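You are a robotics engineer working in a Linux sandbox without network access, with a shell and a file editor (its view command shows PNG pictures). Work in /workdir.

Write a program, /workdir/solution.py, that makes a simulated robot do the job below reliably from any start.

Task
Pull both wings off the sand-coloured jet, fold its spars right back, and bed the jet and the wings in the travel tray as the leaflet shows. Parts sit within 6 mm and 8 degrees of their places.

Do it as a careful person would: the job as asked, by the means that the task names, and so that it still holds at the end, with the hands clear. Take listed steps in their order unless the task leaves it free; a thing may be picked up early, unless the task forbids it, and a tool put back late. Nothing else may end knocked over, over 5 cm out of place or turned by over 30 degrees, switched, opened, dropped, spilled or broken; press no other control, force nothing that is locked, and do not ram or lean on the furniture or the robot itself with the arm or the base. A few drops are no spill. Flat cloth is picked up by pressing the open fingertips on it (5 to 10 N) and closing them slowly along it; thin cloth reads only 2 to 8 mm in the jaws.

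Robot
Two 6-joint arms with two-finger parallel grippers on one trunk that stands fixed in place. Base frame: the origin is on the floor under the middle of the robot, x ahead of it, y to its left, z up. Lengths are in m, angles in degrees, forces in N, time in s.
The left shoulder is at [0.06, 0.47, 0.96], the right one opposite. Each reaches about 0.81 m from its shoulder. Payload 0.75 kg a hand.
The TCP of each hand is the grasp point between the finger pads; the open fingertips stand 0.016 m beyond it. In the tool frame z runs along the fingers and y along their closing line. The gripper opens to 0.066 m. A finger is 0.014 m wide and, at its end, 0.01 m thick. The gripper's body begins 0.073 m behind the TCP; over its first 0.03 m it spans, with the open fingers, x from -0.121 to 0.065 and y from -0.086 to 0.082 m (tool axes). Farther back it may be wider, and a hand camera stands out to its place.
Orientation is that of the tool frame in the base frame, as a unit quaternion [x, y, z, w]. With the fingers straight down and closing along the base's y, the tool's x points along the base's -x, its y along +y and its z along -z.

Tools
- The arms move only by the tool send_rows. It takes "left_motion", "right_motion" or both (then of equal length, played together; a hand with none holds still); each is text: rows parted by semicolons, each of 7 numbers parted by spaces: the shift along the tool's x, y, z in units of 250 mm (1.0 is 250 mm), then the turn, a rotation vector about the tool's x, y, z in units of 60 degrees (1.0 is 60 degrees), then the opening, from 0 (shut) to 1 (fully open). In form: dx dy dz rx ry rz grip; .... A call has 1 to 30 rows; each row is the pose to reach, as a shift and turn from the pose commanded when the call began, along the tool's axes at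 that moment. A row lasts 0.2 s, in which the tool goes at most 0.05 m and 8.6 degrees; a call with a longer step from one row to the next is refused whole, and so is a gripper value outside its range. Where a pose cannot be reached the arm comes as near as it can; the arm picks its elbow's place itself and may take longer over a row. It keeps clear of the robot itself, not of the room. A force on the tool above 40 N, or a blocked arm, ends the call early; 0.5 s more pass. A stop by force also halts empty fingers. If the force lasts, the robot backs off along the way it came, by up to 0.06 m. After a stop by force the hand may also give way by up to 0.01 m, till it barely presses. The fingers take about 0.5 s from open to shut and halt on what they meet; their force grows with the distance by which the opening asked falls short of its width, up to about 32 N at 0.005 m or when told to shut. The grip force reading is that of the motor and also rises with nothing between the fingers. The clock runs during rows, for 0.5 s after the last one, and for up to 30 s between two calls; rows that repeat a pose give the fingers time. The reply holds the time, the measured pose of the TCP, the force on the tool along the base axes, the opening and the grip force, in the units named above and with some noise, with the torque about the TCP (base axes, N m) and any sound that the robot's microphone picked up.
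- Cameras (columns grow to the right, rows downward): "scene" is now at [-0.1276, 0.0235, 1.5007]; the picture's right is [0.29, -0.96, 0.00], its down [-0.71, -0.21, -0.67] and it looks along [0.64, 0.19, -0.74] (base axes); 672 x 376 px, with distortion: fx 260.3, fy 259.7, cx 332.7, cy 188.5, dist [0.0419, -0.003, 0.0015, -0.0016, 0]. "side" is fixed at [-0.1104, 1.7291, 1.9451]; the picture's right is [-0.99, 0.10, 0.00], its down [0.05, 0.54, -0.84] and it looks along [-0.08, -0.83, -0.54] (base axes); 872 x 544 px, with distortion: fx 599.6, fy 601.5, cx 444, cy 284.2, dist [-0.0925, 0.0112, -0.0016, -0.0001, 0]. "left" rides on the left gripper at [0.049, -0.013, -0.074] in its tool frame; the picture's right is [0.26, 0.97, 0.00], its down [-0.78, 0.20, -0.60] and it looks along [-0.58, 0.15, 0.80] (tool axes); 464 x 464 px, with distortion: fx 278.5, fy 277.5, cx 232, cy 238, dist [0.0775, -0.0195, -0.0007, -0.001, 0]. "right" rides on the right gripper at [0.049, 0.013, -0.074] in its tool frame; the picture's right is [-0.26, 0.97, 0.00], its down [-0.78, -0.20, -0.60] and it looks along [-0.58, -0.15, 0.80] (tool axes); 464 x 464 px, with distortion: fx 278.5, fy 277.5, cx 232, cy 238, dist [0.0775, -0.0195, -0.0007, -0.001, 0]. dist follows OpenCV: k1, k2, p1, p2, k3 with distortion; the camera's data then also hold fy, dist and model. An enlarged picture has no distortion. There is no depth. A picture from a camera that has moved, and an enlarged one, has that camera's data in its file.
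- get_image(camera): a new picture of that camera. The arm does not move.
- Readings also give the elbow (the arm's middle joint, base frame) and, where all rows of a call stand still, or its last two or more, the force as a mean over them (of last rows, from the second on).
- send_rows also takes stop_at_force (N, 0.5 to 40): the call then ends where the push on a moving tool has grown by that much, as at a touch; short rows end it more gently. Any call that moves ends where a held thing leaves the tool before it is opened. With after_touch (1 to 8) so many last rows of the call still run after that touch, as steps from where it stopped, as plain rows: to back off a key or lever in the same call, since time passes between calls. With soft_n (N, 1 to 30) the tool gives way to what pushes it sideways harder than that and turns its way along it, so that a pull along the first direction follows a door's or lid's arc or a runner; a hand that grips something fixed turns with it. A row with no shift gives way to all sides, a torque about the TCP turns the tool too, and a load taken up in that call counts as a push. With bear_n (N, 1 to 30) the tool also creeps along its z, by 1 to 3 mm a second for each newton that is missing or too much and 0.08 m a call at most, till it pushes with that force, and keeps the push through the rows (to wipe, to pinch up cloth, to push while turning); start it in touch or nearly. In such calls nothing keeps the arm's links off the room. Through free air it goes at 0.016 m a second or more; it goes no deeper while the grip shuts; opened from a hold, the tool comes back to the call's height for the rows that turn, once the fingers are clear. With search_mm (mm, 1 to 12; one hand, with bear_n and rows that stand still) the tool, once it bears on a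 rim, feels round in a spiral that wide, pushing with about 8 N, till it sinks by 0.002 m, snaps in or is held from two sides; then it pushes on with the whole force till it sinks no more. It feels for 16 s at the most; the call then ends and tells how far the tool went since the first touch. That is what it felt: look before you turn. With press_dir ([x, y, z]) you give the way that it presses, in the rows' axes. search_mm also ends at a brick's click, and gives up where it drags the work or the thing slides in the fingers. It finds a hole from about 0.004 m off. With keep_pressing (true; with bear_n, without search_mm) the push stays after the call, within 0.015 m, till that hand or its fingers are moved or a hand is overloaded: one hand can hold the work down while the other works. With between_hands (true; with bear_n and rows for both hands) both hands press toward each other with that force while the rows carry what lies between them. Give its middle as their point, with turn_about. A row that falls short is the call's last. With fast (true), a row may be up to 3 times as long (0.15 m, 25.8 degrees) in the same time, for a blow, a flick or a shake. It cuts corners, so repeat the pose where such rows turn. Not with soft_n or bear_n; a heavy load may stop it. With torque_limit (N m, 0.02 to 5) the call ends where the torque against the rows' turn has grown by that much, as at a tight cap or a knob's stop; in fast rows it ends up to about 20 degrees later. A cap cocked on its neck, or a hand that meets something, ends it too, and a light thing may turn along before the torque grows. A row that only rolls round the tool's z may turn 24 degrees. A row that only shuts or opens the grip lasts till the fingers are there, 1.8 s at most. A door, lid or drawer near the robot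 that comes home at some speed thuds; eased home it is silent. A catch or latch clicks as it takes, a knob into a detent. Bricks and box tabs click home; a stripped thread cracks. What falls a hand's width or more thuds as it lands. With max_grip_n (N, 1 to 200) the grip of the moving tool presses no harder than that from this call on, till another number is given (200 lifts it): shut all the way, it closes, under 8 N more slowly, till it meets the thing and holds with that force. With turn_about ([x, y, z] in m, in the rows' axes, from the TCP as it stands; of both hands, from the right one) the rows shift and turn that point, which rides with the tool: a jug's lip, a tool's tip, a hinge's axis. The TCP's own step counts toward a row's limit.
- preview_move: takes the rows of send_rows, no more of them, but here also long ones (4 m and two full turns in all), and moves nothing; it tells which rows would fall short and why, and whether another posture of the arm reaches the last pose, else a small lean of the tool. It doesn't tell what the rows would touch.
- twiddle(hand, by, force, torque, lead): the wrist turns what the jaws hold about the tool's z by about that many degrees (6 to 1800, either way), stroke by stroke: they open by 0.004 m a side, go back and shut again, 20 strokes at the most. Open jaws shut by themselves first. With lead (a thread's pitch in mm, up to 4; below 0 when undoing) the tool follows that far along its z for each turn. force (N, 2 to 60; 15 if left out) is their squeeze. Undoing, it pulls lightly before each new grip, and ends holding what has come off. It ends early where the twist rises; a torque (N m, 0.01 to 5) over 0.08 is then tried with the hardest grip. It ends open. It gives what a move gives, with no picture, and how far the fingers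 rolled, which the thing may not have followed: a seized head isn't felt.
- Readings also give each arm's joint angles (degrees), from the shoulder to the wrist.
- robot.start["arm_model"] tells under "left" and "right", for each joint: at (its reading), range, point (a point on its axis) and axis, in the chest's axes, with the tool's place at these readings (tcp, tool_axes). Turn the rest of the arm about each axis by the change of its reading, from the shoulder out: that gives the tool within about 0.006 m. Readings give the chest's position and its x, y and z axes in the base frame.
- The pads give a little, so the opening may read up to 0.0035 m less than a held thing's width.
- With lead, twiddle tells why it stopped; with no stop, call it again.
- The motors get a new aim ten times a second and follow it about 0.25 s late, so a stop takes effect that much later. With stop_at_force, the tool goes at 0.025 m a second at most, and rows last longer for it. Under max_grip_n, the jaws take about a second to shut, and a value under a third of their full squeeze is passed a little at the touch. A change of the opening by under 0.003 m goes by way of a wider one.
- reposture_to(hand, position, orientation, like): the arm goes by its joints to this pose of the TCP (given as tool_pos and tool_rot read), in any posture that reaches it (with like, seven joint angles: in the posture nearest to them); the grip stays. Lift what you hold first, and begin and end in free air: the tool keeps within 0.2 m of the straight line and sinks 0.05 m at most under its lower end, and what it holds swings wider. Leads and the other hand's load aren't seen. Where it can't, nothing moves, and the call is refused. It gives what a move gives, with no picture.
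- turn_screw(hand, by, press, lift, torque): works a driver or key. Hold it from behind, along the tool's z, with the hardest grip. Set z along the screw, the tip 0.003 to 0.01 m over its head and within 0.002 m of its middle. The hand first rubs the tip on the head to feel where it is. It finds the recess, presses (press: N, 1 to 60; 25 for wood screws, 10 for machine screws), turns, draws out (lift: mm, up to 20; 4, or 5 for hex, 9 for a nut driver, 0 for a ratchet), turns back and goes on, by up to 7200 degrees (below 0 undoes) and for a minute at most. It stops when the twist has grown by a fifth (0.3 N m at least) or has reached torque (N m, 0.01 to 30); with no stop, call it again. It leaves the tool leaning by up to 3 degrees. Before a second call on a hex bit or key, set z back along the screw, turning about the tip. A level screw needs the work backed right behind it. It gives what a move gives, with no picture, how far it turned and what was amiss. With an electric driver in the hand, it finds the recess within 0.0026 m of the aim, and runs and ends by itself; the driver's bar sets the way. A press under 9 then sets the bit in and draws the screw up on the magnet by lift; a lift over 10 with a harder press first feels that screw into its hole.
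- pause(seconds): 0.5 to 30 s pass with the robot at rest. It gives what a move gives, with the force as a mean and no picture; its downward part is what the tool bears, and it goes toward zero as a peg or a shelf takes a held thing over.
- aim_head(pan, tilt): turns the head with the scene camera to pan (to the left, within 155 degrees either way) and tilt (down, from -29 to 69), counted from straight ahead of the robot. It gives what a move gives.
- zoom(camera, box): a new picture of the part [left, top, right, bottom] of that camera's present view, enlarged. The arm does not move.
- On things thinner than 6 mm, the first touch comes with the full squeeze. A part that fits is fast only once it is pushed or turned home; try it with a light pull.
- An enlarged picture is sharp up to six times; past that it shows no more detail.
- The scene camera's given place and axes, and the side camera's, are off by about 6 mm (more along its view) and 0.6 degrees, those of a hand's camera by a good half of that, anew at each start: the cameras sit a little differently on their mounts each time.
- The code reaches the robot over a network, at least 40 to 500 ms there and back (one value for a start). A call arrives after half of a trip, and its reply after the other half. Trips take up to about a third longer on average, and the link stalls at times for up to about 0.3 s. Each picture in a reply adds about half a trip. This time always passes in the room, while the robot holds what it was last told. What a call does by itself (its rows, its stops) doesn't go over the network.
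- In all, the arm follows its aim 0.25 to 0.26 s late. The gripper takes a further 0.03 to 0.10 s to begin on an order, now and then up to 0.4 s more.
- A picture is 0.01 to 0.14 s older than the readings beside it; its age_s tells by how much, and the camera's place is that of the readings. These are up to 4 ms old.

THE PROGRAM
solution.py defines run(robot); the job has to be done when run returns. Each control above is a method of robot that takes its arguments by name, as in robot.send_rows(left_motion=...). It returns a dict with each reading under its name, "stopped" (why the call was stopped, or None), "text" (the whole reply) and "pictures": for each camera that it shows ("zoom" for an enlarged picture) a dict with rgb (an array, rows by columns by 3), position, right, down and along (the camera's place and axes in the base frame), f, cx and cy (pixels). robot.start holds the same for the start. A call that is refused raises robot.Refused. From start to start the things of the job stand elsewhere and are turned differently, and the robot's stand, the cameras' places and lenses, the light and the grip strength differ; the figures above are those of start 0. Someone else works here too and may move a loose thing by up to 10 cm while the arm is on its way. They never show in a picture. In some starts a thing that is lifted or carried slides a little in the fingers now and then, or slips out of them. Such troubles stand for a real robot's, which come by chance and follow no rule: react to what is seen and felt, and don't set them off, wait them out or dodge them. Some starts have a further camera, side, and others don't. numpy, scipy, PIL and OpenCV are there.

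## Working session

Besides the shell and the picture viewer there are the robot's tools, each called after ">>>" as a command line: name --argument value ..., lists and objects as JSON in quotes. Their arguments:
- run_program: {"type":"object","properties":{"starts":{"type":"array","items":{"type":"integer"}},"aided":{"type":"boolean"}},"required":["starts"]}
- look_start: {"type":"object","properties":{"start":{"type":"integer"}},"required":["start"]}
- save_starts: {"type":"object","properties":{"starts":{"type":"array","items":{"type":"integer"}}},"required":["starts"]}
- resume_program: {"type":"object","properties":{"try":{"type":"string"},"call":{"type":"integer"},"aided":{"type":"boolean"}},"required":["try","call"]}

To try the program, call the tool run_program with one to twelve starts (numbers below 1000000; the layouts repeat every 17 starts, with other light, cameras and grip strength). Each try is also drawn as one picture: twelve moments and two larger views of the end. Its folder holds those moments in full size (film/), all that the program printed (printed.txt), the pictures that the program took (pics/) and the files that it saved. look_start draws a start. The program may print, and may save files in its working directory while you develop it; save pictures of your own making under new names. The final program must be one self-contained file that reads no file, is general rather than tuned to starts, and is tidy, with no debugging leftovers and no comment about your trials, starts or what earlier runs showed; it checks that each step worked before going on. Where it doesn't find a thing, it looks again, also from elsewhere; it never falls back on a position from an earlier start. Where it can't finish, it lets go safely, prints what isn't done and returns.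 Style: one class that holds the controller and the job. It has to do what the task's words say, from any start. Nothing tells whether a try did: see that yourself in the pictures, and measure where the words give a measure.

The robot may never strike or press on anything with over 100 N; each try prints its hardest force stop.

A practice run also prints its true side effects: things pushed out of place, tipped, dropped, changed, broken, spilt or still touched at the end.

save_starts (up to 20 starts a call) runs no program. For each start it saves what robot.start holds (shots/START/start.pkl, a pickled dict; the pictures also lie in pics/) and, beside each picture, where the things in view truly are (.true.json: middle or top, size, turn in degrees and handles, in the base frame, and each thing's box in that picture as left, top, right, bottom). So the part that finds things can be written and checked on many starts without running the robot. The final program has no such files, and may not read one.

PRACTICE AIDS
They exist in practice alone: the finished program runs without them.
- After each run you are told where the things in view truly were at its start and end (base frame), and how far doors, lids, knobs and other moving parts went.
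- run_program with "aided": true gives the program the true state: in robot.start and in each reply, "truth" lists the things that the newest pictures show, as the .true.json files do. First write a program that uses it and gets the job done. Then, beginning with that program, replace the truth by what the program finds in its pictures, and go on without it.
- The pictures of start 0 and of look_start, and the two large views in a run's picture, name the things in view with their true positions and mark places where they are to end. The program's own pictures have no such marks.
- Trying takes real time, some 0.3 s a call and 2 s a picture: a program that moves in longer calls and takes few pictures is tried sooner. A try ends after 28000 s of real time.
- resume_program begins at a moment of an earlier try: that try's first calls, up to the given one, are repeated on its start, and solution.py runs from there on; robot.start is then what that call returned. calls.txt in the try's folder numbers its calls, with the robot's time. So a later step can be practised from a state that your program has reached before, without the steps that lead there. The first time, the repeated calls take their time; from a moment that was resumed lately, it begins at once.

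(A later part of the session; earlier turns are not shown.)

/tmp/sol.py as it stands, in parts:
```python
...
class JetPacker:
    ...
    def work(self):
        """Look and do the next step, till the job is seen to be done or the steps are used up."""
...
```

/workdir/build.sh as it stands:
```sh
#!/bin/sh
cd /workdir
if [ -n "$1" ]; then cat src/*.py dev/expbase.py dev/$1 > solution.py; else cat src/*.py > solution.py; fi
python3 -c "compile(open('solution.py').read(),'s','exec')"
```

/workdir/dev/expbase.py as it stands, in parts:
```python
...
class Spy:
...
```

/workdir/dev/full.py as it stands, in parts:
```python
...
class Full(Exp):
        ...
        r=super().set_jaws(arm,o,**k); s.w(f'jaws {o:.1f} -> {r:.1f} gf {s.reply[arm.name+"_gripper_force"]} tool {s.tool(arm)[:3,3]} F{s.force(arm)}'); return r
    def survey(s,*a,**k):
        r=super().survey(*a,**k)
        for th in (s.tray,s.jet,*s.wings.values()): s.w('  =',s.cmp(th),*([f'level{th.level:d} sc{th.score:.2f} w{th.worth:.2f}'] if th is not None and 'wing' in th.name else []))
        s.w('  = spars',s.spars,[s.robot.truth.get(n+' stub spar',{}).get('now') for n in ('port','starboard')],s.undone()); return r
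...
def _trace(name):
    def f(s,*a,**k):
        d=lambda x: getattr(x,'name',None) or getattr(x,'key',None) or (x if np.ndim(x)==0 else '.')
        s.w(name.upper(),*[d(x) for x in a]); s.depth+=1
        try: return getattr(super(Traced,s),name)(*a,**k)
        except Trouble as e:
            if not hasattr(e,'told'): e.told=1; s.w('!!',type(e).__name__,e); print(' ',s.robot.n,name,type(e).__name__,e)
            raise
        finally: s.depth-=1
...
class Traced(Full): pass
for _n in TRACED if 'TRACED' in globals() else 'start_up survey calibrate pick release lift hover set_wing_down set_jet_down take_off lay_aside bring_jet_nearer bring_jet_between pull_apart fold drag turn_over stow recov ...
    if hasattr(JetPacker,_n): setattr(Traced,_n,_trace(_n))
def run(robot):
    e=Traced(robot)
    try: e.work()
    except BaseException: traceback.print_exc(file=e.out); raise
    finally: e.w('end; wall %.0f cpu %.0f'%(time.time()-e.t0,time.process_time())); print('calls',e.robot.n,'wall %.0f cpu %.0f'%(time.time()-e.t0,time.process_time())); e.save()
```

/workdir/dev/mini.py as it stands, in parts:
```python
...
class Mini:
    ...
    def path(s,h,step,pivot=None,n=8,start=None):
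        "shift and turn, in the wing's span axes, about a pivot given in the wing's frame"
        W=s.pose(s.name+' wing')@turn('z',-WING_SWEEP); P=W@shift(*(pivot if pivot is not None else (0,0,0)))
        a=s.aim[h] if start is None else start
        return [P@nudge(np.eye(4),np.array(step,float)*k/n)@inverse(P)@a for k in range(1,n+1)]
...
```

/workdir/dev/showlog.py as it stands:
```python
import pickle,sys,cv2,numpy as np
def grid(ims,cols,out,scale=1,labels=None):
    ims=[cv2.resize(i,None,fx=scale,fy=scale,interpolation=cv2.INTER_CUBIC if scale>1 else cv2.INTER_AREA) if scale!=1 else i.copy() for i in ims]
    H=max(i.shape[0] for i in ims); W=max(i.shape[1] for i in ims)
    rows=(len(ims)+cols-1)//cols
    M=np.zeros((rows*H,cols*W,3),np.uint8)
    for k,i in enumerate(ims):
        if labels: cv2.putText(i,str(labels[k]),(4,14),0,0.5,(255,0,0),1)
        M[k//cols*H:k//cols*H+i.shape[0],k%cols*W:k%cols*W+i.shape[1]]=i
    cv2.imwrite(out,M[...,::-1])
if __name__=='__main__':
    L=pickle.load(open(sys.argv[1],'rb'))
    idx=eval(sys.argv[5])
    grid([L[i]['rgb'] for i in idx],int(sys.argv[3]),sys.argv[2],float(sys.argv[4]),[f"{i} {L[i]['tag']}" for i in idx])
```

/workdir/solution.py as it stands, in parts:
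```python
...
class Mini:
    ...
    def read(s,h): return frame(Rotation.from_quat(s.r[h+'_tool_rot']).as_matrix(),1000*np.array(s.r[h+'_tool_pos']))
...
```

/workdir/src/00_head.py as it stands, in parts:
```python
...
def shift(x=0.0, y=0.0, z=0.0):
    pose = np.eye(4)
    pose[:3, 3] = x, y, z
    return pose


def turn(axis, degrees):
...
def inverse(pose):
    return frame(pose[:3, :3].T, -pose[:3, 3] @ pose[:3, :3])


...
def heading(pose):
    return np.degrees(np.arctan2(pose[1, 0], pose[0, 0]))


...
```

```bash
cd /workdir/dev; cat > /tmp/a.py <<'E'
import sys; sys.path.insert(0,'/workdir/dev')
from lib import *
import json,glob
np.set_printoptions(precision=0)
for S in (0,7,15,11,1,3):
    T={}
    for f in glob.glob(f'/workdir/shots/{S}/**/*.true.json',recursive=True):
        t=json.load(open(f)); T.update({x['name']:x for x in (t if isinstance(t,list) else t['things'])})
    if not T: print(S,glob.glob(f'/workdir/shots/{S}/*')); continue
    j=T['sand-coloured jet']; J=shift(*np.array(j['centre'])*1e3-(0,0,50))@turn('z',j['yaw']+90)
    for n in ('port','starboard'):
        w=T.get(f'sand-coloured {n} wing')
        if w: W=inverse(J)@shift(*np.array(w['centre'])*1e3)@turn('z',w['yaw']+90); print(S,n,W[:3,3],round(heading(W)),'tilt',w['tilt'],'spar',T.get(n+' stub spar',{}).get('now'),'jet tilt',j['tilt'])
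E
python3 /tmp/a.py; cut -c1-150 ../runs/027_start15/res.txt | grep -v " view " | grep -v settle | sed -n '1,60p'
```

```text
0 port [-140.  -94.    3.] 5 tilt 0 spar 0.0 jet tilt 0
0 starboard [ 95. -41.  44.] 12 tilt 3 spar 0.0 jet tilt 0
7 port [ -94. -110.   53.] 14 tilt 6 spar 0.0 jet tilt 0
7 starboard [144. -48.  47.] 8 tilt 8 spar 1.5 jet tilt 0
15 port [ -88. -168.   50.] 38 tilt 3 spar 0.0 jet tilt 0
15 starboard [133. -54.  46.] 29 tilt 12 spar 3.3 jet tilt 0
11 port [-114.  -40.    3.] -33 tilt 0 spar 0.0 jet tilt 0
11 starboard [  86. -174.   44.] -34 tilt 3 spar 0.0 jet tilt 0
1 port [-187.   55.    3.] -55 tilt 0 spar 0.0 jet tilt 0
1 starboard [ -53. -139.   42.] -53 tilt 8 spar None jet tilt 0
3 port [ -83. -163.   58.] 8 tilt 13 spar 0.0 jet tilt 0
3 starboard [ 148. -130.    3.] 11 tilt 0 spar 0.0 jet tilt 0
[  0     0s] START_UP
[ 11     8s]   CALIBRATE right .
[ 23    72s]   CALIBRATE left .
[ 33   111s] SURVEY .
[ 52   192s]     = tray [ -20.1 -215.    -0. ] h-0.0 t0.0 | err [-0.1  0.   0.5] dh-0.0 tt0
[ 52   192s]     = jet [ 45.  268.9  -0.6] h-20.7 t0.2 | err [-0.2  0.9 -0.6] dh0.3 tt0
[ 52   192s]     = starboard wing [150.1 170.5  47.3] h7.4 t11.6 | err [0.1 0.5 1.3] dh-0.6 tt12 level0 sc0.82 w5.81
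[ 52   192s]     = port wing [-97.  143.6  50.5] h16.6 t2.7 | err [-0.   0.6  0.5] dh-0.4 tt3 level0 sc0.89 w4.25
[ 52   192s]     = spars {-1: np.float64(0.0), 1: np.float64(3.0)} [0.0, 3.3] ['the port spar is not folded', 'the starboard spar is not folded', 'the
[ 52   192s] TAKE_OFF port wing
[ 52   192s]   plan port wing left (-1, 5, -15, -1) -> [-120.   162.9   52. ] h17 t3 0.6s
[ 52   192s]   PICK left port wing (-1, 5, -15, -1)
[ 54   210s]     follow 0.79 n98 step[-0.5 -0.1 -0.4  0.5 -0.1  0.2] port wing [-97.5 143.5  50.1] h16.8 t2.6 | err [-0.5  0.5  0.1] dh-0.2 tt3
[ 56   214s]     follow 0.77 n93 step[-0.1 -0.2 -0.1 -0.1  0.  -0. ] port wing [-97.6 143.3  50. ] h16.8 t2.6 | err [-0.6  0.3 -0. ] dh-0.2 tt3
[ 59   221s]     jaws 0.0 -> 38.0 gf 19.3 tool [-103.4  130.4   60.3] F[ 1.6 -2.1  0.5]
[ 60   221s]   follow 0.70 n80 step[-0.9  1.4 -0.7  0.1 -0.5  0. ] port wing [-98.5 144.7  49.3] h16.8 t2.1 | err [-1.5 -0.3 -0.7] dh-0.2 tt3
[ 63   226s]   jet came along 0.76 jet [ 27.2 283.3  -0.7] h-23.1 t0.6 | err [-0.3  0.1 -0.7] dh-0.1 tt0
[ 63   226s]   !! Trouble the port wing sits tight
[ 63   226s] RECOVER
[ 64   230s]   RELEASE left
[ 65   231s]     jaws 45.0 -> 45.2 gf 0.0 tool [-127.6  150.5   59.7] F[-1.   1.7  0.1]
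[ 67   236s] SURVEY .
[ 86   316s]     = tray [ -20.1 -215.    -0. ] h-0.0 t0.1 | err [-0.1  0.   0.5] dh-0.0 tt0
[ 86   316s]     = jet [ 26.2 283.1  -0.4] h-22.7 t0.2 | err [-1.   0.  -0.4] dh0.3 tt0
[ 86   316s]     = starboard wing [127.6 180.3  47.1] h4.9 t11.3 | err [-0.4  1.3  1.1] dh-0.1 tt12 level0 sc0.79 w5.50
[ 86   316s]     = port wing [-122.2  165.5   49.3] h16.3 t1.4 | err [-0.2  0.5  0.3] dh0.3 tt2 level0 sc0.89 w4.32
[ 86   316s]     = spars {-1: np.float64(0.0), 1: np.float64(3.0)} [0.0, 3.7] ['the port spar is not folded', 'the starboard spar is not folded', 'the
[ 86   316s] PULL_APART port wing
[ 86   316s]   !! NoWay the port wing does not point to the left
[ 86   316s] PULL_APART starboard wing
[ 86   316s]   !! NoWay the starboard wing does not point to the left
[ 86   316s] BRING_JET_BETWEEN port wing
[ 86   316s]   !! NoWay no way was found to move the jet
[ 86   316s] BRING_JET_BETWEEN starboard wing
[ 86   316s]   plan jet right (0, 1, 35, 1) -> [-120.  200.    0.] h15 t0 0.3s
[ 89   342s]   PICK right jet (0, 1, 35, 1)
[ 92   351s]     follow 0.87 n100 step[-0.2 -2.6  0.6  0.9  1.1 -0.1] jet [ 26.1 280.5   0.2] h-22.8 t1.3 | err [-0.2 -3.4  0.2] dh0.2 tt0
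[ 94   354s]     follow 0.89 n90 step[-0.2  0.4  0.3  0.3  0.1 -0. ] jet [ 25.9 280.9   0.5] h-22.8 t1.6 | err [-0.3 -3.2  0.5] dh0.2 tt0
[103   373s]     jaws 0.0 -> 1.8 gf 32.6 tool [ -0.  132.5  62.5] F[-0.8  0.5  0.3]
[103   373s]   SET_JET_DOWN right .
[103   373s]     LIFT right 20
[105   376s]       follow 0.86 n78 step[-1.6 -3.1 12.1  1.8 -1.   0.8] jet [ 24.2 277.8  12.6] h-22.0 t3.1 | err [ 0.2 -2.9  1.6] dh0.0 tt2
[107   378s]     follow 0.87 n79 step[-0.9  5.5  9.8 -3.1 -0.7 -0.1] jet [ 23.3 283.3  22.5] h-22.1 t0.8 | err [-1.3 -0.7  1.5] dh-0.1 tt1
[109   384s]     follow 0.91 n79 step[-123.9  -70.8   -8.9   -0.9    1.1   31.6] jet [-100.5  212.5   13.6] h9.6 t0.8 | err [-0.4 -1.8  2.6] dh-0.4 tt
[111   386s]     follow 0.89 n81 step[-19.7 -15.7   0.2  -0.1  -0.1   5.6] jet [-120.2  196.8   13.8] h15.2 t0.9 | err [-0.3 -1.4  2.8] dh0.2 tt2
[115   396s]     RELEASE right 60
[116   398s]       jaws 21.8 -> 22.0 gf 0.2 tool [-53.2  71.6  68.3] F[1.1 1.2 0.4]
[118   403s] SURVEY .
[137   483s]     = tray [ -20. -215.   -0.] h-0.1 t0.1 | err [-0.   0.   0.5] dh-0.1 tt0
[137   483s]     = jet [-119.2  202.5   -0.3] h14.8 t0.1 | err [-0.3 -0.6 -0.3] dh-0.2 tt0
[137   483s]     = starboard wing [ 24.2 181.5  47. ] h41.2 t12.6 | err [-0.8  0.5  1. ] dh-0.8 tt12 level0 sc0.82 w5.65
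[137   483s]     = port wing [-200.4  104.7   -3.3] h20.4 t13.1 | err [0.6 0.7 2.7] dh0.4 tt15 level0 sc0.73 w2.99
[137   483s]     = spars {-1: np.float64(0.5), 1: np.float64(4.0)} [0.2, 4.3] ['the port spar is not folded', 'the starboard spar is not folded', 'the
[137   483s] PULL_APART starboard wing
[137   483s]   !! NoWay no way was found to move the starboard wing
[137   483s] TAKE_OFF starboard wing
[137   483s]   plan starboard wing left (1, 5, 25, -1) -> [ 78.  212.3  47. ] h41 t13 1.3s
[137   483s]   PICK left starboard wing (1, 5, 25, -1)
[139   502s]     follow 0.78 n115 step[ 0.2  0.1 -0.1 -0.6  0.1 -0.3] starboard wing [ 24.4 181.6  46.9] h40.9 t13.1 | err [-0.6  0.6  0.9] dh-1.1 tt1
[142   508s]     follow 0.77 n111 step[ 0.1  0.  -0.5 -0.3 -0.1 -0.1] starboard wing [ 24.5 181.6  46.4] h40.8 t13.4 | err [-0.5  0.6  0.4] dh-1.2 tt1
```

```bash
cd /workdir; cat dev/expbase.py; grep -n "def read_view" -A22 src/20_vision.py; grep -n "def develop" -A22 src/20_vision.py; cat dev/lib.py | head -60
```

```text
# ======== development only
import pickle
np.set_printoptions(precision=1, suppress=True, linewidth=200)
class Spy:
    def __init__(s, robot): s._r=robot; s.start=robot.start; s.Refused=robot.Refused; s.truth={}; s.note(robot.start); s.n=0
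    def note(s, r):
        t=r.get('truth')
        if t: s.truth.update({x['name']:x for x in (t if isinstance(t,list) else t['things'])})
    def __getattr__(s, k):
        def f(**kw):
            r=getattr(s._r,k)(**kw); s.note(r); s.n+=1
            if r.get('stopped'): print('   STOPPED',s.n,k,r['stopped'],file=getattr(s,'__dict__').get('out'))
            if 'sound' in r.get('text',''): print('   SOUND',s.n,[l for l in r['text'].split('\n') if 'sound' in l],file=s.__dict__.get('out'))
            return r
        return f
class Exp(JetPacker):
    def __init__(s, robot):
        s.log=[]; s.moves=[]; super().__init__(Spy(robot))
    def B(s): return np.array(s.robot.truth['travel board']['centre'])*1e3+[0,0,3]
    def tr(s, name):
        t=[v for k,v in s.robot.truth.items() if name in k][0]
        return np.array(t['centre'])*1e3-s.B(), t.get('yaw',0)+90, t.get('tilt',0), t.get('now')
    def tpose(s, name):
        c,yaw,_,_=s.tr(name)
        if name=='jet': c[2]-=50
        return shift(*c)@turn('z',yaw)
    def say(s, tag, arm=None):
        o=f'[{s.robot.n}] {tag}'
        if arm: T=s.tool(arm); o+=f' tool {T[:3,3]} F {s.force(arm)} w {s.width(arm):.1f} gf {s.reply[arm.name+"_gripper_force"]}'
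        for k,t in s.robot.truth.items():
            if 'spar' in k: o+=f' | {k[0]}spar {t["now"]}'
            elif 'sand' in k: o+=f' | {k[14]} {np.round(np.array(t["centre"])*1e3-s.B()).astype(int)} {t["yaw"]+90:.0f} t{t["tilt"]}'
        print(o)
    def keep(s, view, tag):
        s.log.append(dict(tag=tag,n=s.robot.n,truth=dict(s.robot.truth),rgb=view.rgb.astype(np.uint8),pose=view.pose,focus=view.focus,middle=view.middle,bend=view.bend,tool=getattr(view,'tool',None),read={k:v for k,v in s.reply.items() if k not in('pictures','text','truth')},tools=[s.tool(s.left),s.tool(s.right)]))
        return view
    def look(s, arm, tag):
        v=s.keep(s.hand_view(arm),tag); print(f'   look {len(s.log)-1} {tag} {v.fit.score:.2f} n{v.fit.support.sum():.0f}',v.fit.step); return v
    def scene(s, c, r, tag):
        return s.keep(s.scene_view(np.array(c)+[[x*r,y*r,0] for x in(-1,1) for y in(-1,1)]),tag)
    def save(s): pickle.dump(s.log,open('log.pkl','wb')); pickle.dump(s.moves,open('moves.pkl','wb'))
    def play(s, arm, aims, **k):
        a0=arm.aim; r0=s.reading(arm); ok=super().play(arm,aims,**k); J=lambda T: backward(inverse(arm.shoulder)@T)
        s.moves.append(dict(n=s.robot.n,arm=arm.name,aim0=J(a0),aim=J(arm.aim),read0=J(r0),read=s.joints(arm),rows=len(aims),F=s.force(arm),A=arm.aim,R=s.reading(arm))); return ok
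def run(robot):
    e=Exp(robot)
    try: experiment(e)
    finally: e.save()
4:def read_view(picture):
5-    """A picture with its lens and its camera's reported pose."""
6-    left, _, right = np.linalg.svd(np.array([picture[key] for key in ("right", "down", "along")]).T)
7-    return Record(rgb=picture["rgb"].astype(np.float32), screens=[],
8-                  size=np.array(picture["rgb"].shape[1::-1]),
9-                  pose=frame(left @ right, 1000 * np.array(picture["position"])),
10-                  focus=np.array([picture["f"], picture.get("fy", picture["f"])]),
11-                  middle=np.array([picture["cx"], picture["cy"]]),
12-                  bend=np.array(picture.get("dist", [0.0] * 5), float))
13-
14-
15-def colour_gains(view):
16-    """The gains that give the mat its own colour, or None where too little of it shows."""
17-    points = plan_points((0, 210), (160, 210), 0, 8).reshape(-1, 3)
18-    colours = sample(cv2.blur(view.rgb, (3, 3)), project(view, points[shown(view, points)]))
19-    colours = colours[colours.min(1) > 45]
20-    if len(colours) < 300:
21-        return None
22-    blueness = colours[:, 2] / colours[:, 0]
23-    return MAT_COLOUR / np.median(colours[blueness > np.percentile(blueness, 95) - 0.2], axis=0)
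24-
25-
26-def develop(view, gains):
26:def develop(view, gains):
27-    """Work out the channels in which edges and colours are looked for."""
28-    rgb = view.rgb * np.float32(gains)
29-    red, green, blue = cv2.split(rgb)
30-    soft = cv2.GaussianBlur(green, (0, 0), 1.0)
31-    floor, roof = (cv2.morphologyEx(soft, kind, np.ones((9, 9)))
32-                   for kind in (cv2.MORPH_OPEN, cv2.MORPH_CLOSE))
33-    view.yellow = cv2.GaussianBlur((green - blue) / (green + blue + 20), (0, 0), 1.5)
34-    mat = cv2.dilate(cv2.morphologyEx(view.yellow, cv2.MORPH_OPEN, np.ones((5, 5))),
35-                     np.ones((5, 5))) < -0.038
36-    glare = np.clip((cv2.blur(view.rgb[..., 1], (3, 3)) - 235) / 15, 0, 1)
37-    view.sand = np.clip(np.minimum((view.yellow - 0.058) / 0.02, (soft - 45) / 15), glare - 1, 1)
38-    view.grey = np.clip(np.minimum((0.022 - view.yellow) / 0.012, (floor - 125) / 25), -1, 1 - glare / 2)
39-    view.line = np.minimum(1.5 * (soft - floor) / (floor + 15), 0.8) * mat
40-    view.seam = np.minimum(0.8 * (roof - soft) / (roof + 15), 0.15) * (view.yellow > 0.03)
41-    view.light, view.dark = green / 150, -np.log(rgb.mean(2) + 8) / 2
42-    view.warm = np.maximum(((red + green) / 2 - blue) / 70, 1.7 * glare - 1)
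43-
44-
45-def project(view, points):
46-    local = place(inverse(view.pose), points)
47-    x, y = np.moveaxis(local[..., :2] / np.maximum(local[..., 2:], 1.0), -1, 0)
48-    k1, k2, p1, p2, _ = view.bend
import glob,pickle,sys,time,json
for f in sorted(glob.glob('/workdir/src/*.py')): pass
_src=''.join(open(f).read() for f in sorted(glob.glob('/workdir/src/*.py')))
open('/tmp/sol.py','w').write(_src); exec(compile(_src,'/tmp/sol.py','exec'))
np.set_printoptions(precision=2, suppress=True, linewidth=200)
from showlog import grid
def things(t): return {x['name']:x for x in (t if isinstance(t,list) else t['things'])}
def overlay(view,items,S=1,gamma=0.8):
    im=(255*(np.clip(view.rgb,0,255)/255)**gamma).astype(np.uint8)
    if S!=1: im=cv2.resize(im,None,fx=S,fy=S,interpolation=cv2.INTER_CUBIC)
    for groups,pose,col in items:
        for g in groups:
            for u in project(view,place(pose,g.points)): cv2.circle(im,tuple(np.round(((u+.5)*S-.5)*16).astype(int)),14,col,-1,cv2.LINE_AA,4)
    return im
def make_fake(s,L):
    st=pickle.load(open(f'/workdir/shots/{s}/start.pkl','rb'))
    class R:
        start=st
        def aim_head(self,**k): return L[0]['read']
    class P(JetPacker):
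        queue=[]
        def shoot(self,camera,box=None):
            p=L[self.queue.pop(0)]; self.reply=p['read']; return read_view(p)
    return P(R())
def load_log(run): return pickle.load(open(glob.glob(f'/workdir/runs/{run}/log.pkl')[0],'rb'))
def mkview(e):
    v=Record(rgb=e['rgb'].astype(np.float32),screens=[],size=np.array(e['rgb'].shape[1::-1]),pose=e['pose'],focus=e['focus'],middle=e['middle'],bend=e['bend'],tool=e['tool'],cam=e['tag'])
    g=e['gains'].get(e['tag']); develop(v,np.ones(3) if g is None else g)
    if e['tag']=='scene': v.screens=[(T,hand_solids(s,66)) for T,s in zip(e['tools'],(1,-1))]
    else: v.screens=[(e['tool'],hand_solids(1,round(1000*e['read'][e['tag']+'_width']))[:2])]
    return v
def mkpacker(e,s=4):
    st=pickle.load(open(f'/workdir/shots/{s}/start.pkl','rb')); p=JetPacker(Record(start=st)); T=e['things']
    p.base=shift(*-(np.array(e['truth']['travel board']['centre'])*1e3+[0,0,3])); p.tray=new_tray(T['tray']); p.spars.update(e['spars'])
    if 'jet' in T: p.jet=new_jet(T['jet'],p.spars)
    for side,n in SIDES.items():
        if n+' wing' in T: p.wings[side]=new_wing(side,T[n+' wing'])
    return p
def true_of(e,name):
    t=e['truth'].get('sand-coloured '+name); B=np.array(e['truth']['travel board']['centre'])*1e3+[0,0,3]
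    return (np.array(t['centre'])*1e3-B,t['yaw']+90,t['tilt']) if t else None
```

```bash
cd /workdir; python3 - <<'E'
s=open('dev/full.py').read()
s=s.replace("; print(' ',s.robot.n,name,type(e).__name__,e)","")
s=s.replace("""    def survey(s,*a,**k):
        r=super().survey(*a,**k)
""","""    def snap(s):
        d={k:v for k,v in vars(s).items() if k not in('robot','reply','log','moves','out','lastview','depth','t0','start_up')}
        d['wide']=Record(**{k:v for k,v in vars(s.wide).items() if k in('pose','focus','middle','bend','size')}); d['truth']=s.robot.truth
        pickle.dump(d,open(f'state_{s.robot.n}.pkl','wb'))
    def take_step(s): s.snap(); super().take_step()
    def survey(s,*a,**k):
        s.snap(); r=super().survey(*a,**k)
""")
s=s.replace("""    e=Traced(robot)
    try: e.work()
""","""    if 'STATE' in globals():
        import base64,zlib
        e=Traced.__new__(Traced); e.out=open('res.txt','w'); e.depth=0; e.t0=time.time(); e.log=[]; e.moves=[]; e.robot=Spy(robot); e.robot.out=e.out; e.reply=robot.start; e.robot.n=CALL
        d=pickle.loads(zlib.decompress(base64.b64decode(STATE))); e.robot.truth=d.pop('truth'); vars(e).update(d); e.start_up=lambda: []
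    else: e=Traced(robot)
    try: (experiment if 'experiment' in globals() else Traced.work)(e)
""")
s=s.replace("pull_apart fold","pull_apart work_loose fold")
open('dev/full.py','w').write(s)
E
cat > resume.sh <<'E'
#!/bin/sh
# ./resume.sh RUN CALL [extra.py]: dev build that goes on from a saved state
cd /workdir; ./build.sh full.py
python3 -c "
import base64,zlib;print('\nCALL=$2\nSTATE=%r'%base64.b64encode(zlib.compress(open('runs/$1/state_$2.pkl','rb').read())).decode())" >> solution.py
[ -n "$3" ] && cat dev/$3 >> solution.py
python3 -c "compile(open('solution.py').read(),'s','exec')"
E
chmod +x resume.sh
cat > res.sh <<'E'
#!/bin/sh
# ./res.sh RUN FROM TO [width]: the trace without views and settles
awk -v a=${2:-0} -v b=${3:-99999} '{n=$0; sub(/^\[ */,"",n); n=n+0; if(n>=a&&n<=b) print}' /workdir/runs/$1/res.txt | grep -v " view " | grep -v settle | grep -v "= tray" | sed 's/np.float64//g; s/starboard/stbd/g; s/  */ /g; s/\[ /[/g' | cut -c1-${4:-150}
E
chmod +x res.sh; ./res.sh 027_start7 170 330 | cut -c1-140
```

```text
[172 456s] follow 0.63 n73 step[0.2 0.1 -0.5 0.2 -0.1 0. ] port wing [-88.8 -84. 29.7] h-90.0 t0.4 | err [-1.8 1. 1.7] dh-0.0 tt1
[178 466s] follow 0.62 n72 step[0.3 -0.7 0.7 -0.3 -0.1 -0.1] port wing [-88.5 -84.7 30.4] h-90.1 t0.4 | err [-1.5 0.3 1.4] dh-0.1 tt1
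[182 473s] follow 0.62 n71 step[-0.9 -0.3 -0.5 0.3 0.3 -0.1] port wing [-89.4 -85.1 29.9] h-90.2 t0.3 | err [-1.4 0.9 1.9] dh0.8 tt1
[187 484s] RELEASE right
[188 485s] jaws 45.6 -> 45.7 gf 0.0 tool [-99.1 -82. 34.1] F[-0.4 0.9 0. ]
[192 490s] follow 0.72 n182 step[0.1 -2.3 -0.2 -0.2 -1.8 -0.6] port wing [-89.9 -86.8 23.2] h-90.9 t1.5 | err [-0.9 -0.8 1.2] dh0.1 tt0
[192 490s] SURVEY .
[197 500s] = jet [-19. -216. 6.7] h-0.4 t0.2 | err [-1.1 -2.1 0.7] dh-0.4 tt0
[197 500s] = port wing [-87.9 -87.2 20.5] h-91.0 t0.1 | err [1.1 -1.2 -1.5] dh0.0 tt0 level1 sc0.81 w2.67
[197 500s] = stbd wing [124.7 160.6 2.5] h-60.4 t179.9 | err [1.7 1.6 -0.5] dh-179.4 tt180 level1 sc0.85 w1.96
[197 500s] = spars {-1: (48.5), 1: (48.0)} [48.0, 47.8] ['the stbd wing is not in its bed']
[197 500s] TURN_OVER stbd wing
[197 500s] plan stbd wing left (1, 22, 40, -1) -> [124.7 160.6 32.5] h-60 t0 0.1s
[197 500s] PICK left stbd wing (1, 22, 40, -1)
[199 508s] follow 0.78 n46 step[-0.2 -0.2 0. 0.1 0.1 -0.2] stbd wing [124.5 160.4 2.5] h-60.7 t179.8 | err [1.5 1.4 -0.5] dh-179.7 tt180
[201 511s] follow 0.79 n48 step[0.3 -0.1 -0.1 -0.1 -0.1 0.3] stbd wing [124.8 160.3 2.4] h-60.4 t179.9 | err [1.8 1.3 -0.6] dh-179.4 tt180
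[204 518s] jaws 0.0 -> 32.5 gf 19.8 tool [142.2 154.5 14.8] F[-0.8 0.6 1.5]
[204 518s] LIFT left 30
[206 521s] follow FAILED stbd wing [124.4 159.3 27.8] h-60.4 t179.8 | err [2.4 -0.7 -0.2] dh178.6 tt179
[206 521s] !! Trouble the stbd wing is not where it should be
[206 521s] RECOVER
[207 526s] RELEASE left
[208 528s] jaws 39.5 -> 39.1 gf 0.0 tool [141.7 154.3 18.4] F[2.3 -1.9 -0.7]
[210 532s] SURVEY .
[214 539s] = jet [-19. -216. 6.8] h-0.4 t0.2 | err [-1.2 -1.1 0.8] dh-0.4 tt0
[214 539s] = port wing [-87.9 -87.2 20.5] h-91.0 t0.1 | err [1.1 -1.2 -1.5] dh0.0 tt0 level1 sc0.81 w2.67
[214 539s] = stbd wing [124.5 161.4 2.5] h-59.2 t179.9 | err [1.5 1.4 -0.5] dh179.8 tt180 level1 sc0.85 w1.96
[214 539s] = spars {-1: (48.5), 1: (48.0)} [48.0, 47.8] ['the stbd wing is not in its bed']
[214 539s] TURN_OVER stbd wing
[214 539s] plan stbd wing left (1, 22, 33, 1) -> [124.5 161.4 32.5] h-59 t0 0.1s
[214 539s] PICK left stbd wing (1, 22, 33, 1)
[217 550s] follow 0.94 n80 step[-0.7 0.5 -0.1 0.2 -0. -0.3] stbd wing [123.8 161.9 2.4] h-59.5 t179.7 | err [0.8 1.9 -0.6] dh179.5 tt180
[220 555s] follow 0.94 n76 step[-0. 0.2 0.2 0.2 -0.2 0.1] stbd wing [123.8 162.1 2.6] h-59.4 t179.4 | err [0.8 2.1 -0.4] dh179.6 tt180
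[223 562s] jaws 0.0 -> 35.0 gf 18.9 tool [142.7 155.3 20.6] F[-1.3 1.6 2.8]
[223 562s] LIFT left 30
[225 565s] follow 0.89 n48 step[-2.3 0.2 25.7 0.6 -0.3 -1.8] stbd wing [121.5 162.3 28.3] h-61.2 t178.8 | err [1.5 1.3 0.3] dh179.8 tt180
[227 576s] HALT left ['stopped in row 7 (left hand): the held thing left the tool; the commanded pose is now the measured one'] [-3.6 3.4 -1
[227 576s] !! Trouble the left arm halted: stopped in row 7 (left hand): the held thing left the tool; the commanded pose is now the measure
[227 576s] RECOVER
[227 576s] RELEASE left
[228 577s] jaws 31.4 -> 31.0 gf 0.0 tool [-103.7 -35.4 259.7] F[-2.4 2.3 0.3]
[230 582s] SURVEY .
[247 652s] = jet [-18.7 -216.2 6.8] h-0.6 t0.2 | err [0.2 -2.3 0.8] dh0.4 tt0
[247 652s] = spars {-1: (48.5), 1: (48.0)} [48.0, 47.8] ['the port wing is not in its bed', 'the stbd wing is not in its bed']
[247 652s] RECOVER
[247 652s] RELEASE right
[248 674s] jaws 72.3 -> 65.3 gf 0.1 tool [-128.3 -151.5 134.5] F[0.1 -0.3 -0.2]
[250 679s] SURVEY .
[268 750s] = jet [-18.8 -216.2 6.9] h-0.6 t0.1 | err [0.1 -2.3 0.9] dh0.4 tt0
[268 750s] = port wing [-89.5 -87.6 22.6] h-91.6 t1.3 | err [0.5 -2.6 0.6] dh-0.6 tt0 level0 sc0.39 w1.44
[268 750s] = spars {-1: (48.5), 1: (48.0)} [48.0, 47.8] ['the stbd wing is not in its bed']
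[268 750s] RECOVER
[268 750s] RELEASE right
[269 773s] jaws 72.3 -> 65.3 gf 0.1 tool [-129.2 -150.8 130.5] F[1.1 -0.2 -0.2]
[271 778s] SURVEY .
[289 849s] = jet [-18.7 -216.2 6.7] h-0.6 t0.1 | err [0.2 -2.3 0.7] dh0.4 tt0
[289 849s] = spars {-1: (48.5), 1: (48.0)} [48.0, 47.8] ['the port wing is not in its bed', 'the stbd wing is not in its bed']
[289 849s] RECOVER
[289 849s] RELEASE right
[290 872s] jaws 72.3 -> 65.3 gf 0.0 tool [-128.3 -150.9 132.5] F[-0.4 0.5 -1.2]
[292 877s] SURVEY .
[310 947s] = jet [-18.6 -216.3 6.6] h-0.6 t0.1 | err [0.3 -2.4 0.6] dh0.4 tt0
[310 947s] = spars {-1: (48.5), 1: (48.0)} [48.0, 47.8] ['the port wing is not in its bed', 'the stbd wing is not in its bed']
[310 947s] RECOVER
[310 947s] RELEASE right
[311 973s] jaws 72.3 -> 65.3 gf 0.0 tool [-128.9 -151.6 132.4] F[-0.3 -0.1 0.4]
[313 978s] SURVEY .
```

```bash
cd /workdir; grep -n "^def " src/20_vision.py | tr '\n' ';' | cut -c1-1500; echo; sed -n '/^def plan_points/,/^def find_board/p' src/20_vision.py; cat runs/*/res.txt | grep -E "PICK.*wing|jaws 0.0" | grep -A1 PICK | grep -v "^--" | awk '/PICK/{match($0,/\(.*\)/); k=substr($0,RSTART+1,RLENGTH-2); next} {split(k,a,", "); for(i=1;i<=NF;i++) if($i=="->") w[a[2]]=w[a[2]]" "$(i+1)"/"a[3]} END{for(s in w) print s":"w[s]}' | cut -c1-260
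```

```text
4:def read_view(picture):;15:def colour_gains(view):;26:def develop(view, gains):;45:def project(view, points):;55:def rays(view, pixels):;61:def sample(image, pixels):;68:def plan_points(middle, half, height, cell):;74:def shown(view, points, screens=(), margin=1.5):;85:def visible(view, groups, pose, screens=(), margin=1.5, backdrops=(), within=np.inf):;102:def unscreened(view, screens):;115:def match(view, group, reach):;145:def align(pose, sightings, prior, spread, reaches):;172:def grid_turn(view):;195:def paint(shapes, half, cell, ground=0.0):;204:def search(evidence, shapes, height, count, angles=range(0, 360, 6)):;225:def find_board(view):;

def plan_points(middle, half, height, cell):
    """A square raster of points at one height; its columns run along x and its rows along y."""
    xs, ys = (np.arange(-reach, reach + 1e-6, cell) + centre for centre, reach in zip(middle, half))
    return np.stack([*np.meshgrid(xs, ys), np.full((len(ys), len(xs)), float(height))], -1)


def shown(view, points, screens=(), margin=1.5):
    """Which points are in the picture and behind none of the screens, given as (pose, solids)."""
    pixels = project(view, points)
    seen = ((pixels > 3) & (pixels < view.size - 4)).all(1)
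    seen &= (points - view.pose[:3, 3]) @ view.pose[:3, 2] > 20
    for pose, solids in [*view.screens, *screens]:
        into = inverse(pose)
        seen[seen] = ~hidden(solids, place(into, points[seen]), place(into, view.pose[:3, 3]), margin)
    return seen


def visible(view, groups, pose, screens=(), margin=1.5, backdrops=(), within=np.inf):
    """The samples of a model at this pose that the view shows, in the model's frame. An
    outline does not show against the backdrops, which are as light as the model."""
    result, eye = [], view.pose[:3, 3]
    for group, there in zip(groups, moved(pose, groups)):
        keep = ((eye - there.points) * there.facing).sum(1) >= 0
        keep &= np.linalg.norm(eye - there.points, axis=1) < within
        if keep.any():
            keep[keep] = shown(view, there.points[keep], screens, margin)
        if backdrops and group.channel != "seam":
            keep[keep] = shown(view, 2 * there.points[keep] - eye, backdrops, margin)
        if keep.any():
            result.append(Record(channel=group.channel, **{
                key: vars(group)[key][keep] for key in ("points", "tangents", "inward", "facing")}))
    return result


def unscreened(view, screens):
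    """The picture's mask: one where none of the screens shows, and zero elsewhere."""
    mask = np.ones(view.size[::-1], np.float32)
    for pose, solids in [*view.screens, *screens]:
        for each in solids:
            points = place(pose, each.skin[::len(each.skin) // 300 + 1])
            points = np.vstack([points, place(pose, each.corners)])
            points = points[(points - view.pose[:3, 3]) @ view.pose[:3, 2] > 15]
            if len(points) > 2:
                cv2.fillConvexPoly(mask, cv2.convexHull(project(view, points).astype(np.int32)), 0)
    return cv2.erode(mask, np.ones((7, 7)))


def match(view, group, reach):
    """Look across each edge sample, up to reach (mm), for its edge in the picture. Gives the
    planes through the camera in which the edges lie, their strengths and the mm in a pixel."""
    pixels = project(view, group.points)
    along = unit(project(view, group.points + group.tangents) - pixels)
    across = along[:, ::-1] * (-1, 1)
    sideways = ((project(view, group.points + group.inward) - pixels) * across).sum(1)
    across *= np.where(sideways < 0, -1, 1)[:, None]
    grain = (group.points - view.pose[:3, 3]) @ view.pose[:3, 2] / view.focus[0]
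    limit = np.maximum(reach / grain, 2.0)
    if group.channel == "line":
        limit = np.minimum(limit, 9 * np.abs(sideways))
    steps = np.arange(-np.ceil(limit.max()) - 2, np.ceil(limit.max()) + 2.1, 0.5)
    line = pixels[:, None] + across[:, None] * steps[:, None]
    profile = sum(sample(vars(view)[group.channel], line + along[:, None] * k) for k in (-1.5, 0, 1.5))
    if group.channel in ("line", "seam"):
        answer = gaussian_filter1d(profile, 1, axis=1) * (np.abs(sideways) > 0.4)[:, None]
    else:
        answer = gaussian_filter1d(profile, 2, axis=1, order=1) * 3
    peaks = (answer >= np.roll(answer, 1, 1)) & (answer > np.roll(answer, -1, 1))
    nearness = 1 - 0.5 * (steps / limit[:, None]) ** 2
    worth = np.minimum(answer, 0.6 + 0.2 * answer) * peaks * nearness * (nearness > 0.5)
    best = np.clip(worth.argmax(1), 1, len(steps) - 2)
    before, peak, after = (answer[np.arange(len(best)), best + k] for k in (-1, 0, 1))
    offset = steps[best] + np.clip(0.25 * (after - before) / (2 * peak - before - after + 1e-9), -1, 1)
    found = pixels + across * offset[:, None]
    planes = unit(np.cross(rays(view, found), rays(view, found + along)))
    return planes, np.clip((peak - 0.1) / 0.2, 0, 1) * (worth.max(1) > 0), grain


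def align(pose, sightings, prior, spread, reaches):
    """Fit a model's pose to its visible edges in some views, given as (view, samples) pairs.
    Gives the pose, what the pictures tell of it (an information matrix) and each sample's fit."""
    belief = np.linalg.inv(spread)
    told, support = np.zeros((6, 6)), np.zeros(0)
    for reach in reaches:
        found = [(own.points, np.broadcast_to(view.pose[:3, 3], own.points.shape),
                  *match(view, there, reach))
                 for view, groups in sightings for own, there in zip(groups, moved(pose, groups))]
        if not found:
            break
        points, eyes, planes, strength, grain = (np.concatenate(column) for column in zip(*found))
        noise = np.hypot(0.5, 0.6 * grain)
        for _ in range(4):
            there = place(pose, points)
            miss = ((there - eyes) * planes).sum(1)
            slopes = np.c_[planes, np.radians(np.cross(there - pose[:3, 3], planes))]
            weight = strength / (1 + (miss / np.maximum(reach / 3, noise)) ** 2) ** 2
            weight = weight / noise ** 2 * min(0.5, 40 / (strength.sum() + 1))
            told = (slopes * weight[:, None]).T @ slopes
            pull = slopes.T @ (weight * miss) + belief @ gap(prior, pose)
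            pose = nudge(pose, -np.linalg.solve(told + belief, pull))
        support = strength * np.exp(-0.5 * (miss / (1.5 * noise)) ** 2)
    return Record(pose=pose, told=told, support=support,
                  score=support.mean() if len(support) else 0.0)


def grid_turn(view):
    """The turn of a camera (a rotation vector) that makes the lines on the mat square."""
    ends = cv2.createLineSegmentDetector().detect(view.rgb[..., 1].astype(np.uint8))[0]
    ends = np.zeros((0, 2, 2)) if ends is None else ends.reshape(-1, 2, 2).astype(float)
    length = np.linalg.norm(ends[:, 0] - ends[:, 1], axis=1)
    keep = (length > 12) & (sample(view.yellow, ends.mean(1)) < -0.025) if len(ends) else []
    if np.sum(keep) < 15:
        return None
    planes = unit(np.cross(rays(view, ends[keep, 0]), rays(view, ends[keep, 1])))
    length = length[keep]
    trials = Rotation.from_rotvec(list(product(np.arange(-10, 10.1), repeat=3)), degrees=True)
    miss = np.abs(trials.as_matrix()[:, :2] @ planes.T).min(1)
    best = trials[int((np.exp(-0.5 * (miss / 0.015) ** 2) @ length).argmax())]
    for _ in range(8):
        turned = best.apply(planes)
        axes = np.eye(3)[np.abs(turned[:, :2]).argmin(1)]
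        miss, slopes = (turned * axes).sum(1), np.cross(turned, axes)
        weighted = slopes.T * length * np.exp(-0.5 * (miss / 0.01) ** 2)
        best = Rotation.from_rotvec(-np.linalg.solve(weighted @ slopes + 0.1 * np.eye(3),
                                                     weighted @ miss)) * best
    return best.as_rotvec(degrees=True)


def paint(shapes, half, cell, ground=0.0):
    """A plan of some outlines, each given with its value, about the origin."""
    plan = np.full((2 * int(half[1] / cell) + 1, 2 * int(half[0] / cell) + 1), ground, np.float32)
    for outline, value in shapes:
        corners = np.array(outline, float)[:, :2] / cell + np.array(plan.shape[::-1]) // 2
        cv2.fillPoly(plan, [np.round(corners * 16).astype(np.int32)], value, shift=4)
    return plan


def search(evidence, shapes, height, count, angles=range(0, 360, 6)):
    """Level poses at one height where some outlines best cover the evidence in some views,
    given as (view, picture) pairs. Gives (score, pose) pairs, the best first."""
    middle, half, cell = np.array([20, 20]), np.array([380, 600]), 4
    points = plan_points(middle, half, height, cell)
    plan = sum(sample(picture, project(view, points)) for view, picture in evidence)
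    reach = max(np.linalg.norm(np.array(outline)[:, :2], axis=1).max() for outline, _ in shapes) + cell
    found = []
    for angle in angles:
        pattern = paint([(place(turn("z", angle), outline), value) for outline, value in shapes],
                        (reach, reach), cell)
        _, score, _, corner = cv2.minMaxLoc(cv2.matchTemplate(plan, pattern, cv2.TM_CCORR))
        spot = middle - half + cell * (np.array(corner) + len(pattern) // 2)
        found.append((score, shift(*spot, height) @ turn("z", angle)))
    best = []
    for score, pose in sorted(found, key=lambda pair: -pair[0]):
        if len(best) < count and all((apart(pose, other) > (15, 13)).any() for _, other in best):
            best.append((score, pose))
    return best


def find_board(view):
5: 42.6/25 34.7/-30 16.9/-15 42.0/18 40.3/0 39.8/0 40.9/25 42.3/25 40.7/25 20.9/-15 42.7/0 39.0/33 0.0/-15 38.7/25 39.6/18 42.4/25 41.9/25 38.0/-15 0.0/25 42.6/25 38.7/25 40.0/0 41.5/25
22: 36.6/0 32.5/40 35.0/33 35.7/0
-8: 51.7/0 43.3/18 44.1/18 2.0/18 43.9/10 28.8/-15 22.2/-15 45.2/18 41.9/-15 44.3/18 44.4/18 44.8/0 45.2/18 45.3/0 21.1/-15 31.4/-15 43.1/0 44.2/0 44.7/18 44.0/18 43.8/18 44.7/0 44.1/25 43.8/18 46.8/0 43.5/18 47.2/0 44.3/18 45.2/-30 43.3/-30 43.8/0 43.8/0 41.9
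-30: 50.3/25 53.6/40 53.6/33 52.7/33
-20: 48.1/25 48.8/25 47.1/18 47.7/25 47.9/33 48.2/33
50: 26.5/10 24.8/10 26.7/0 25.2/0
36: 28.6/-30 0.0/0
```

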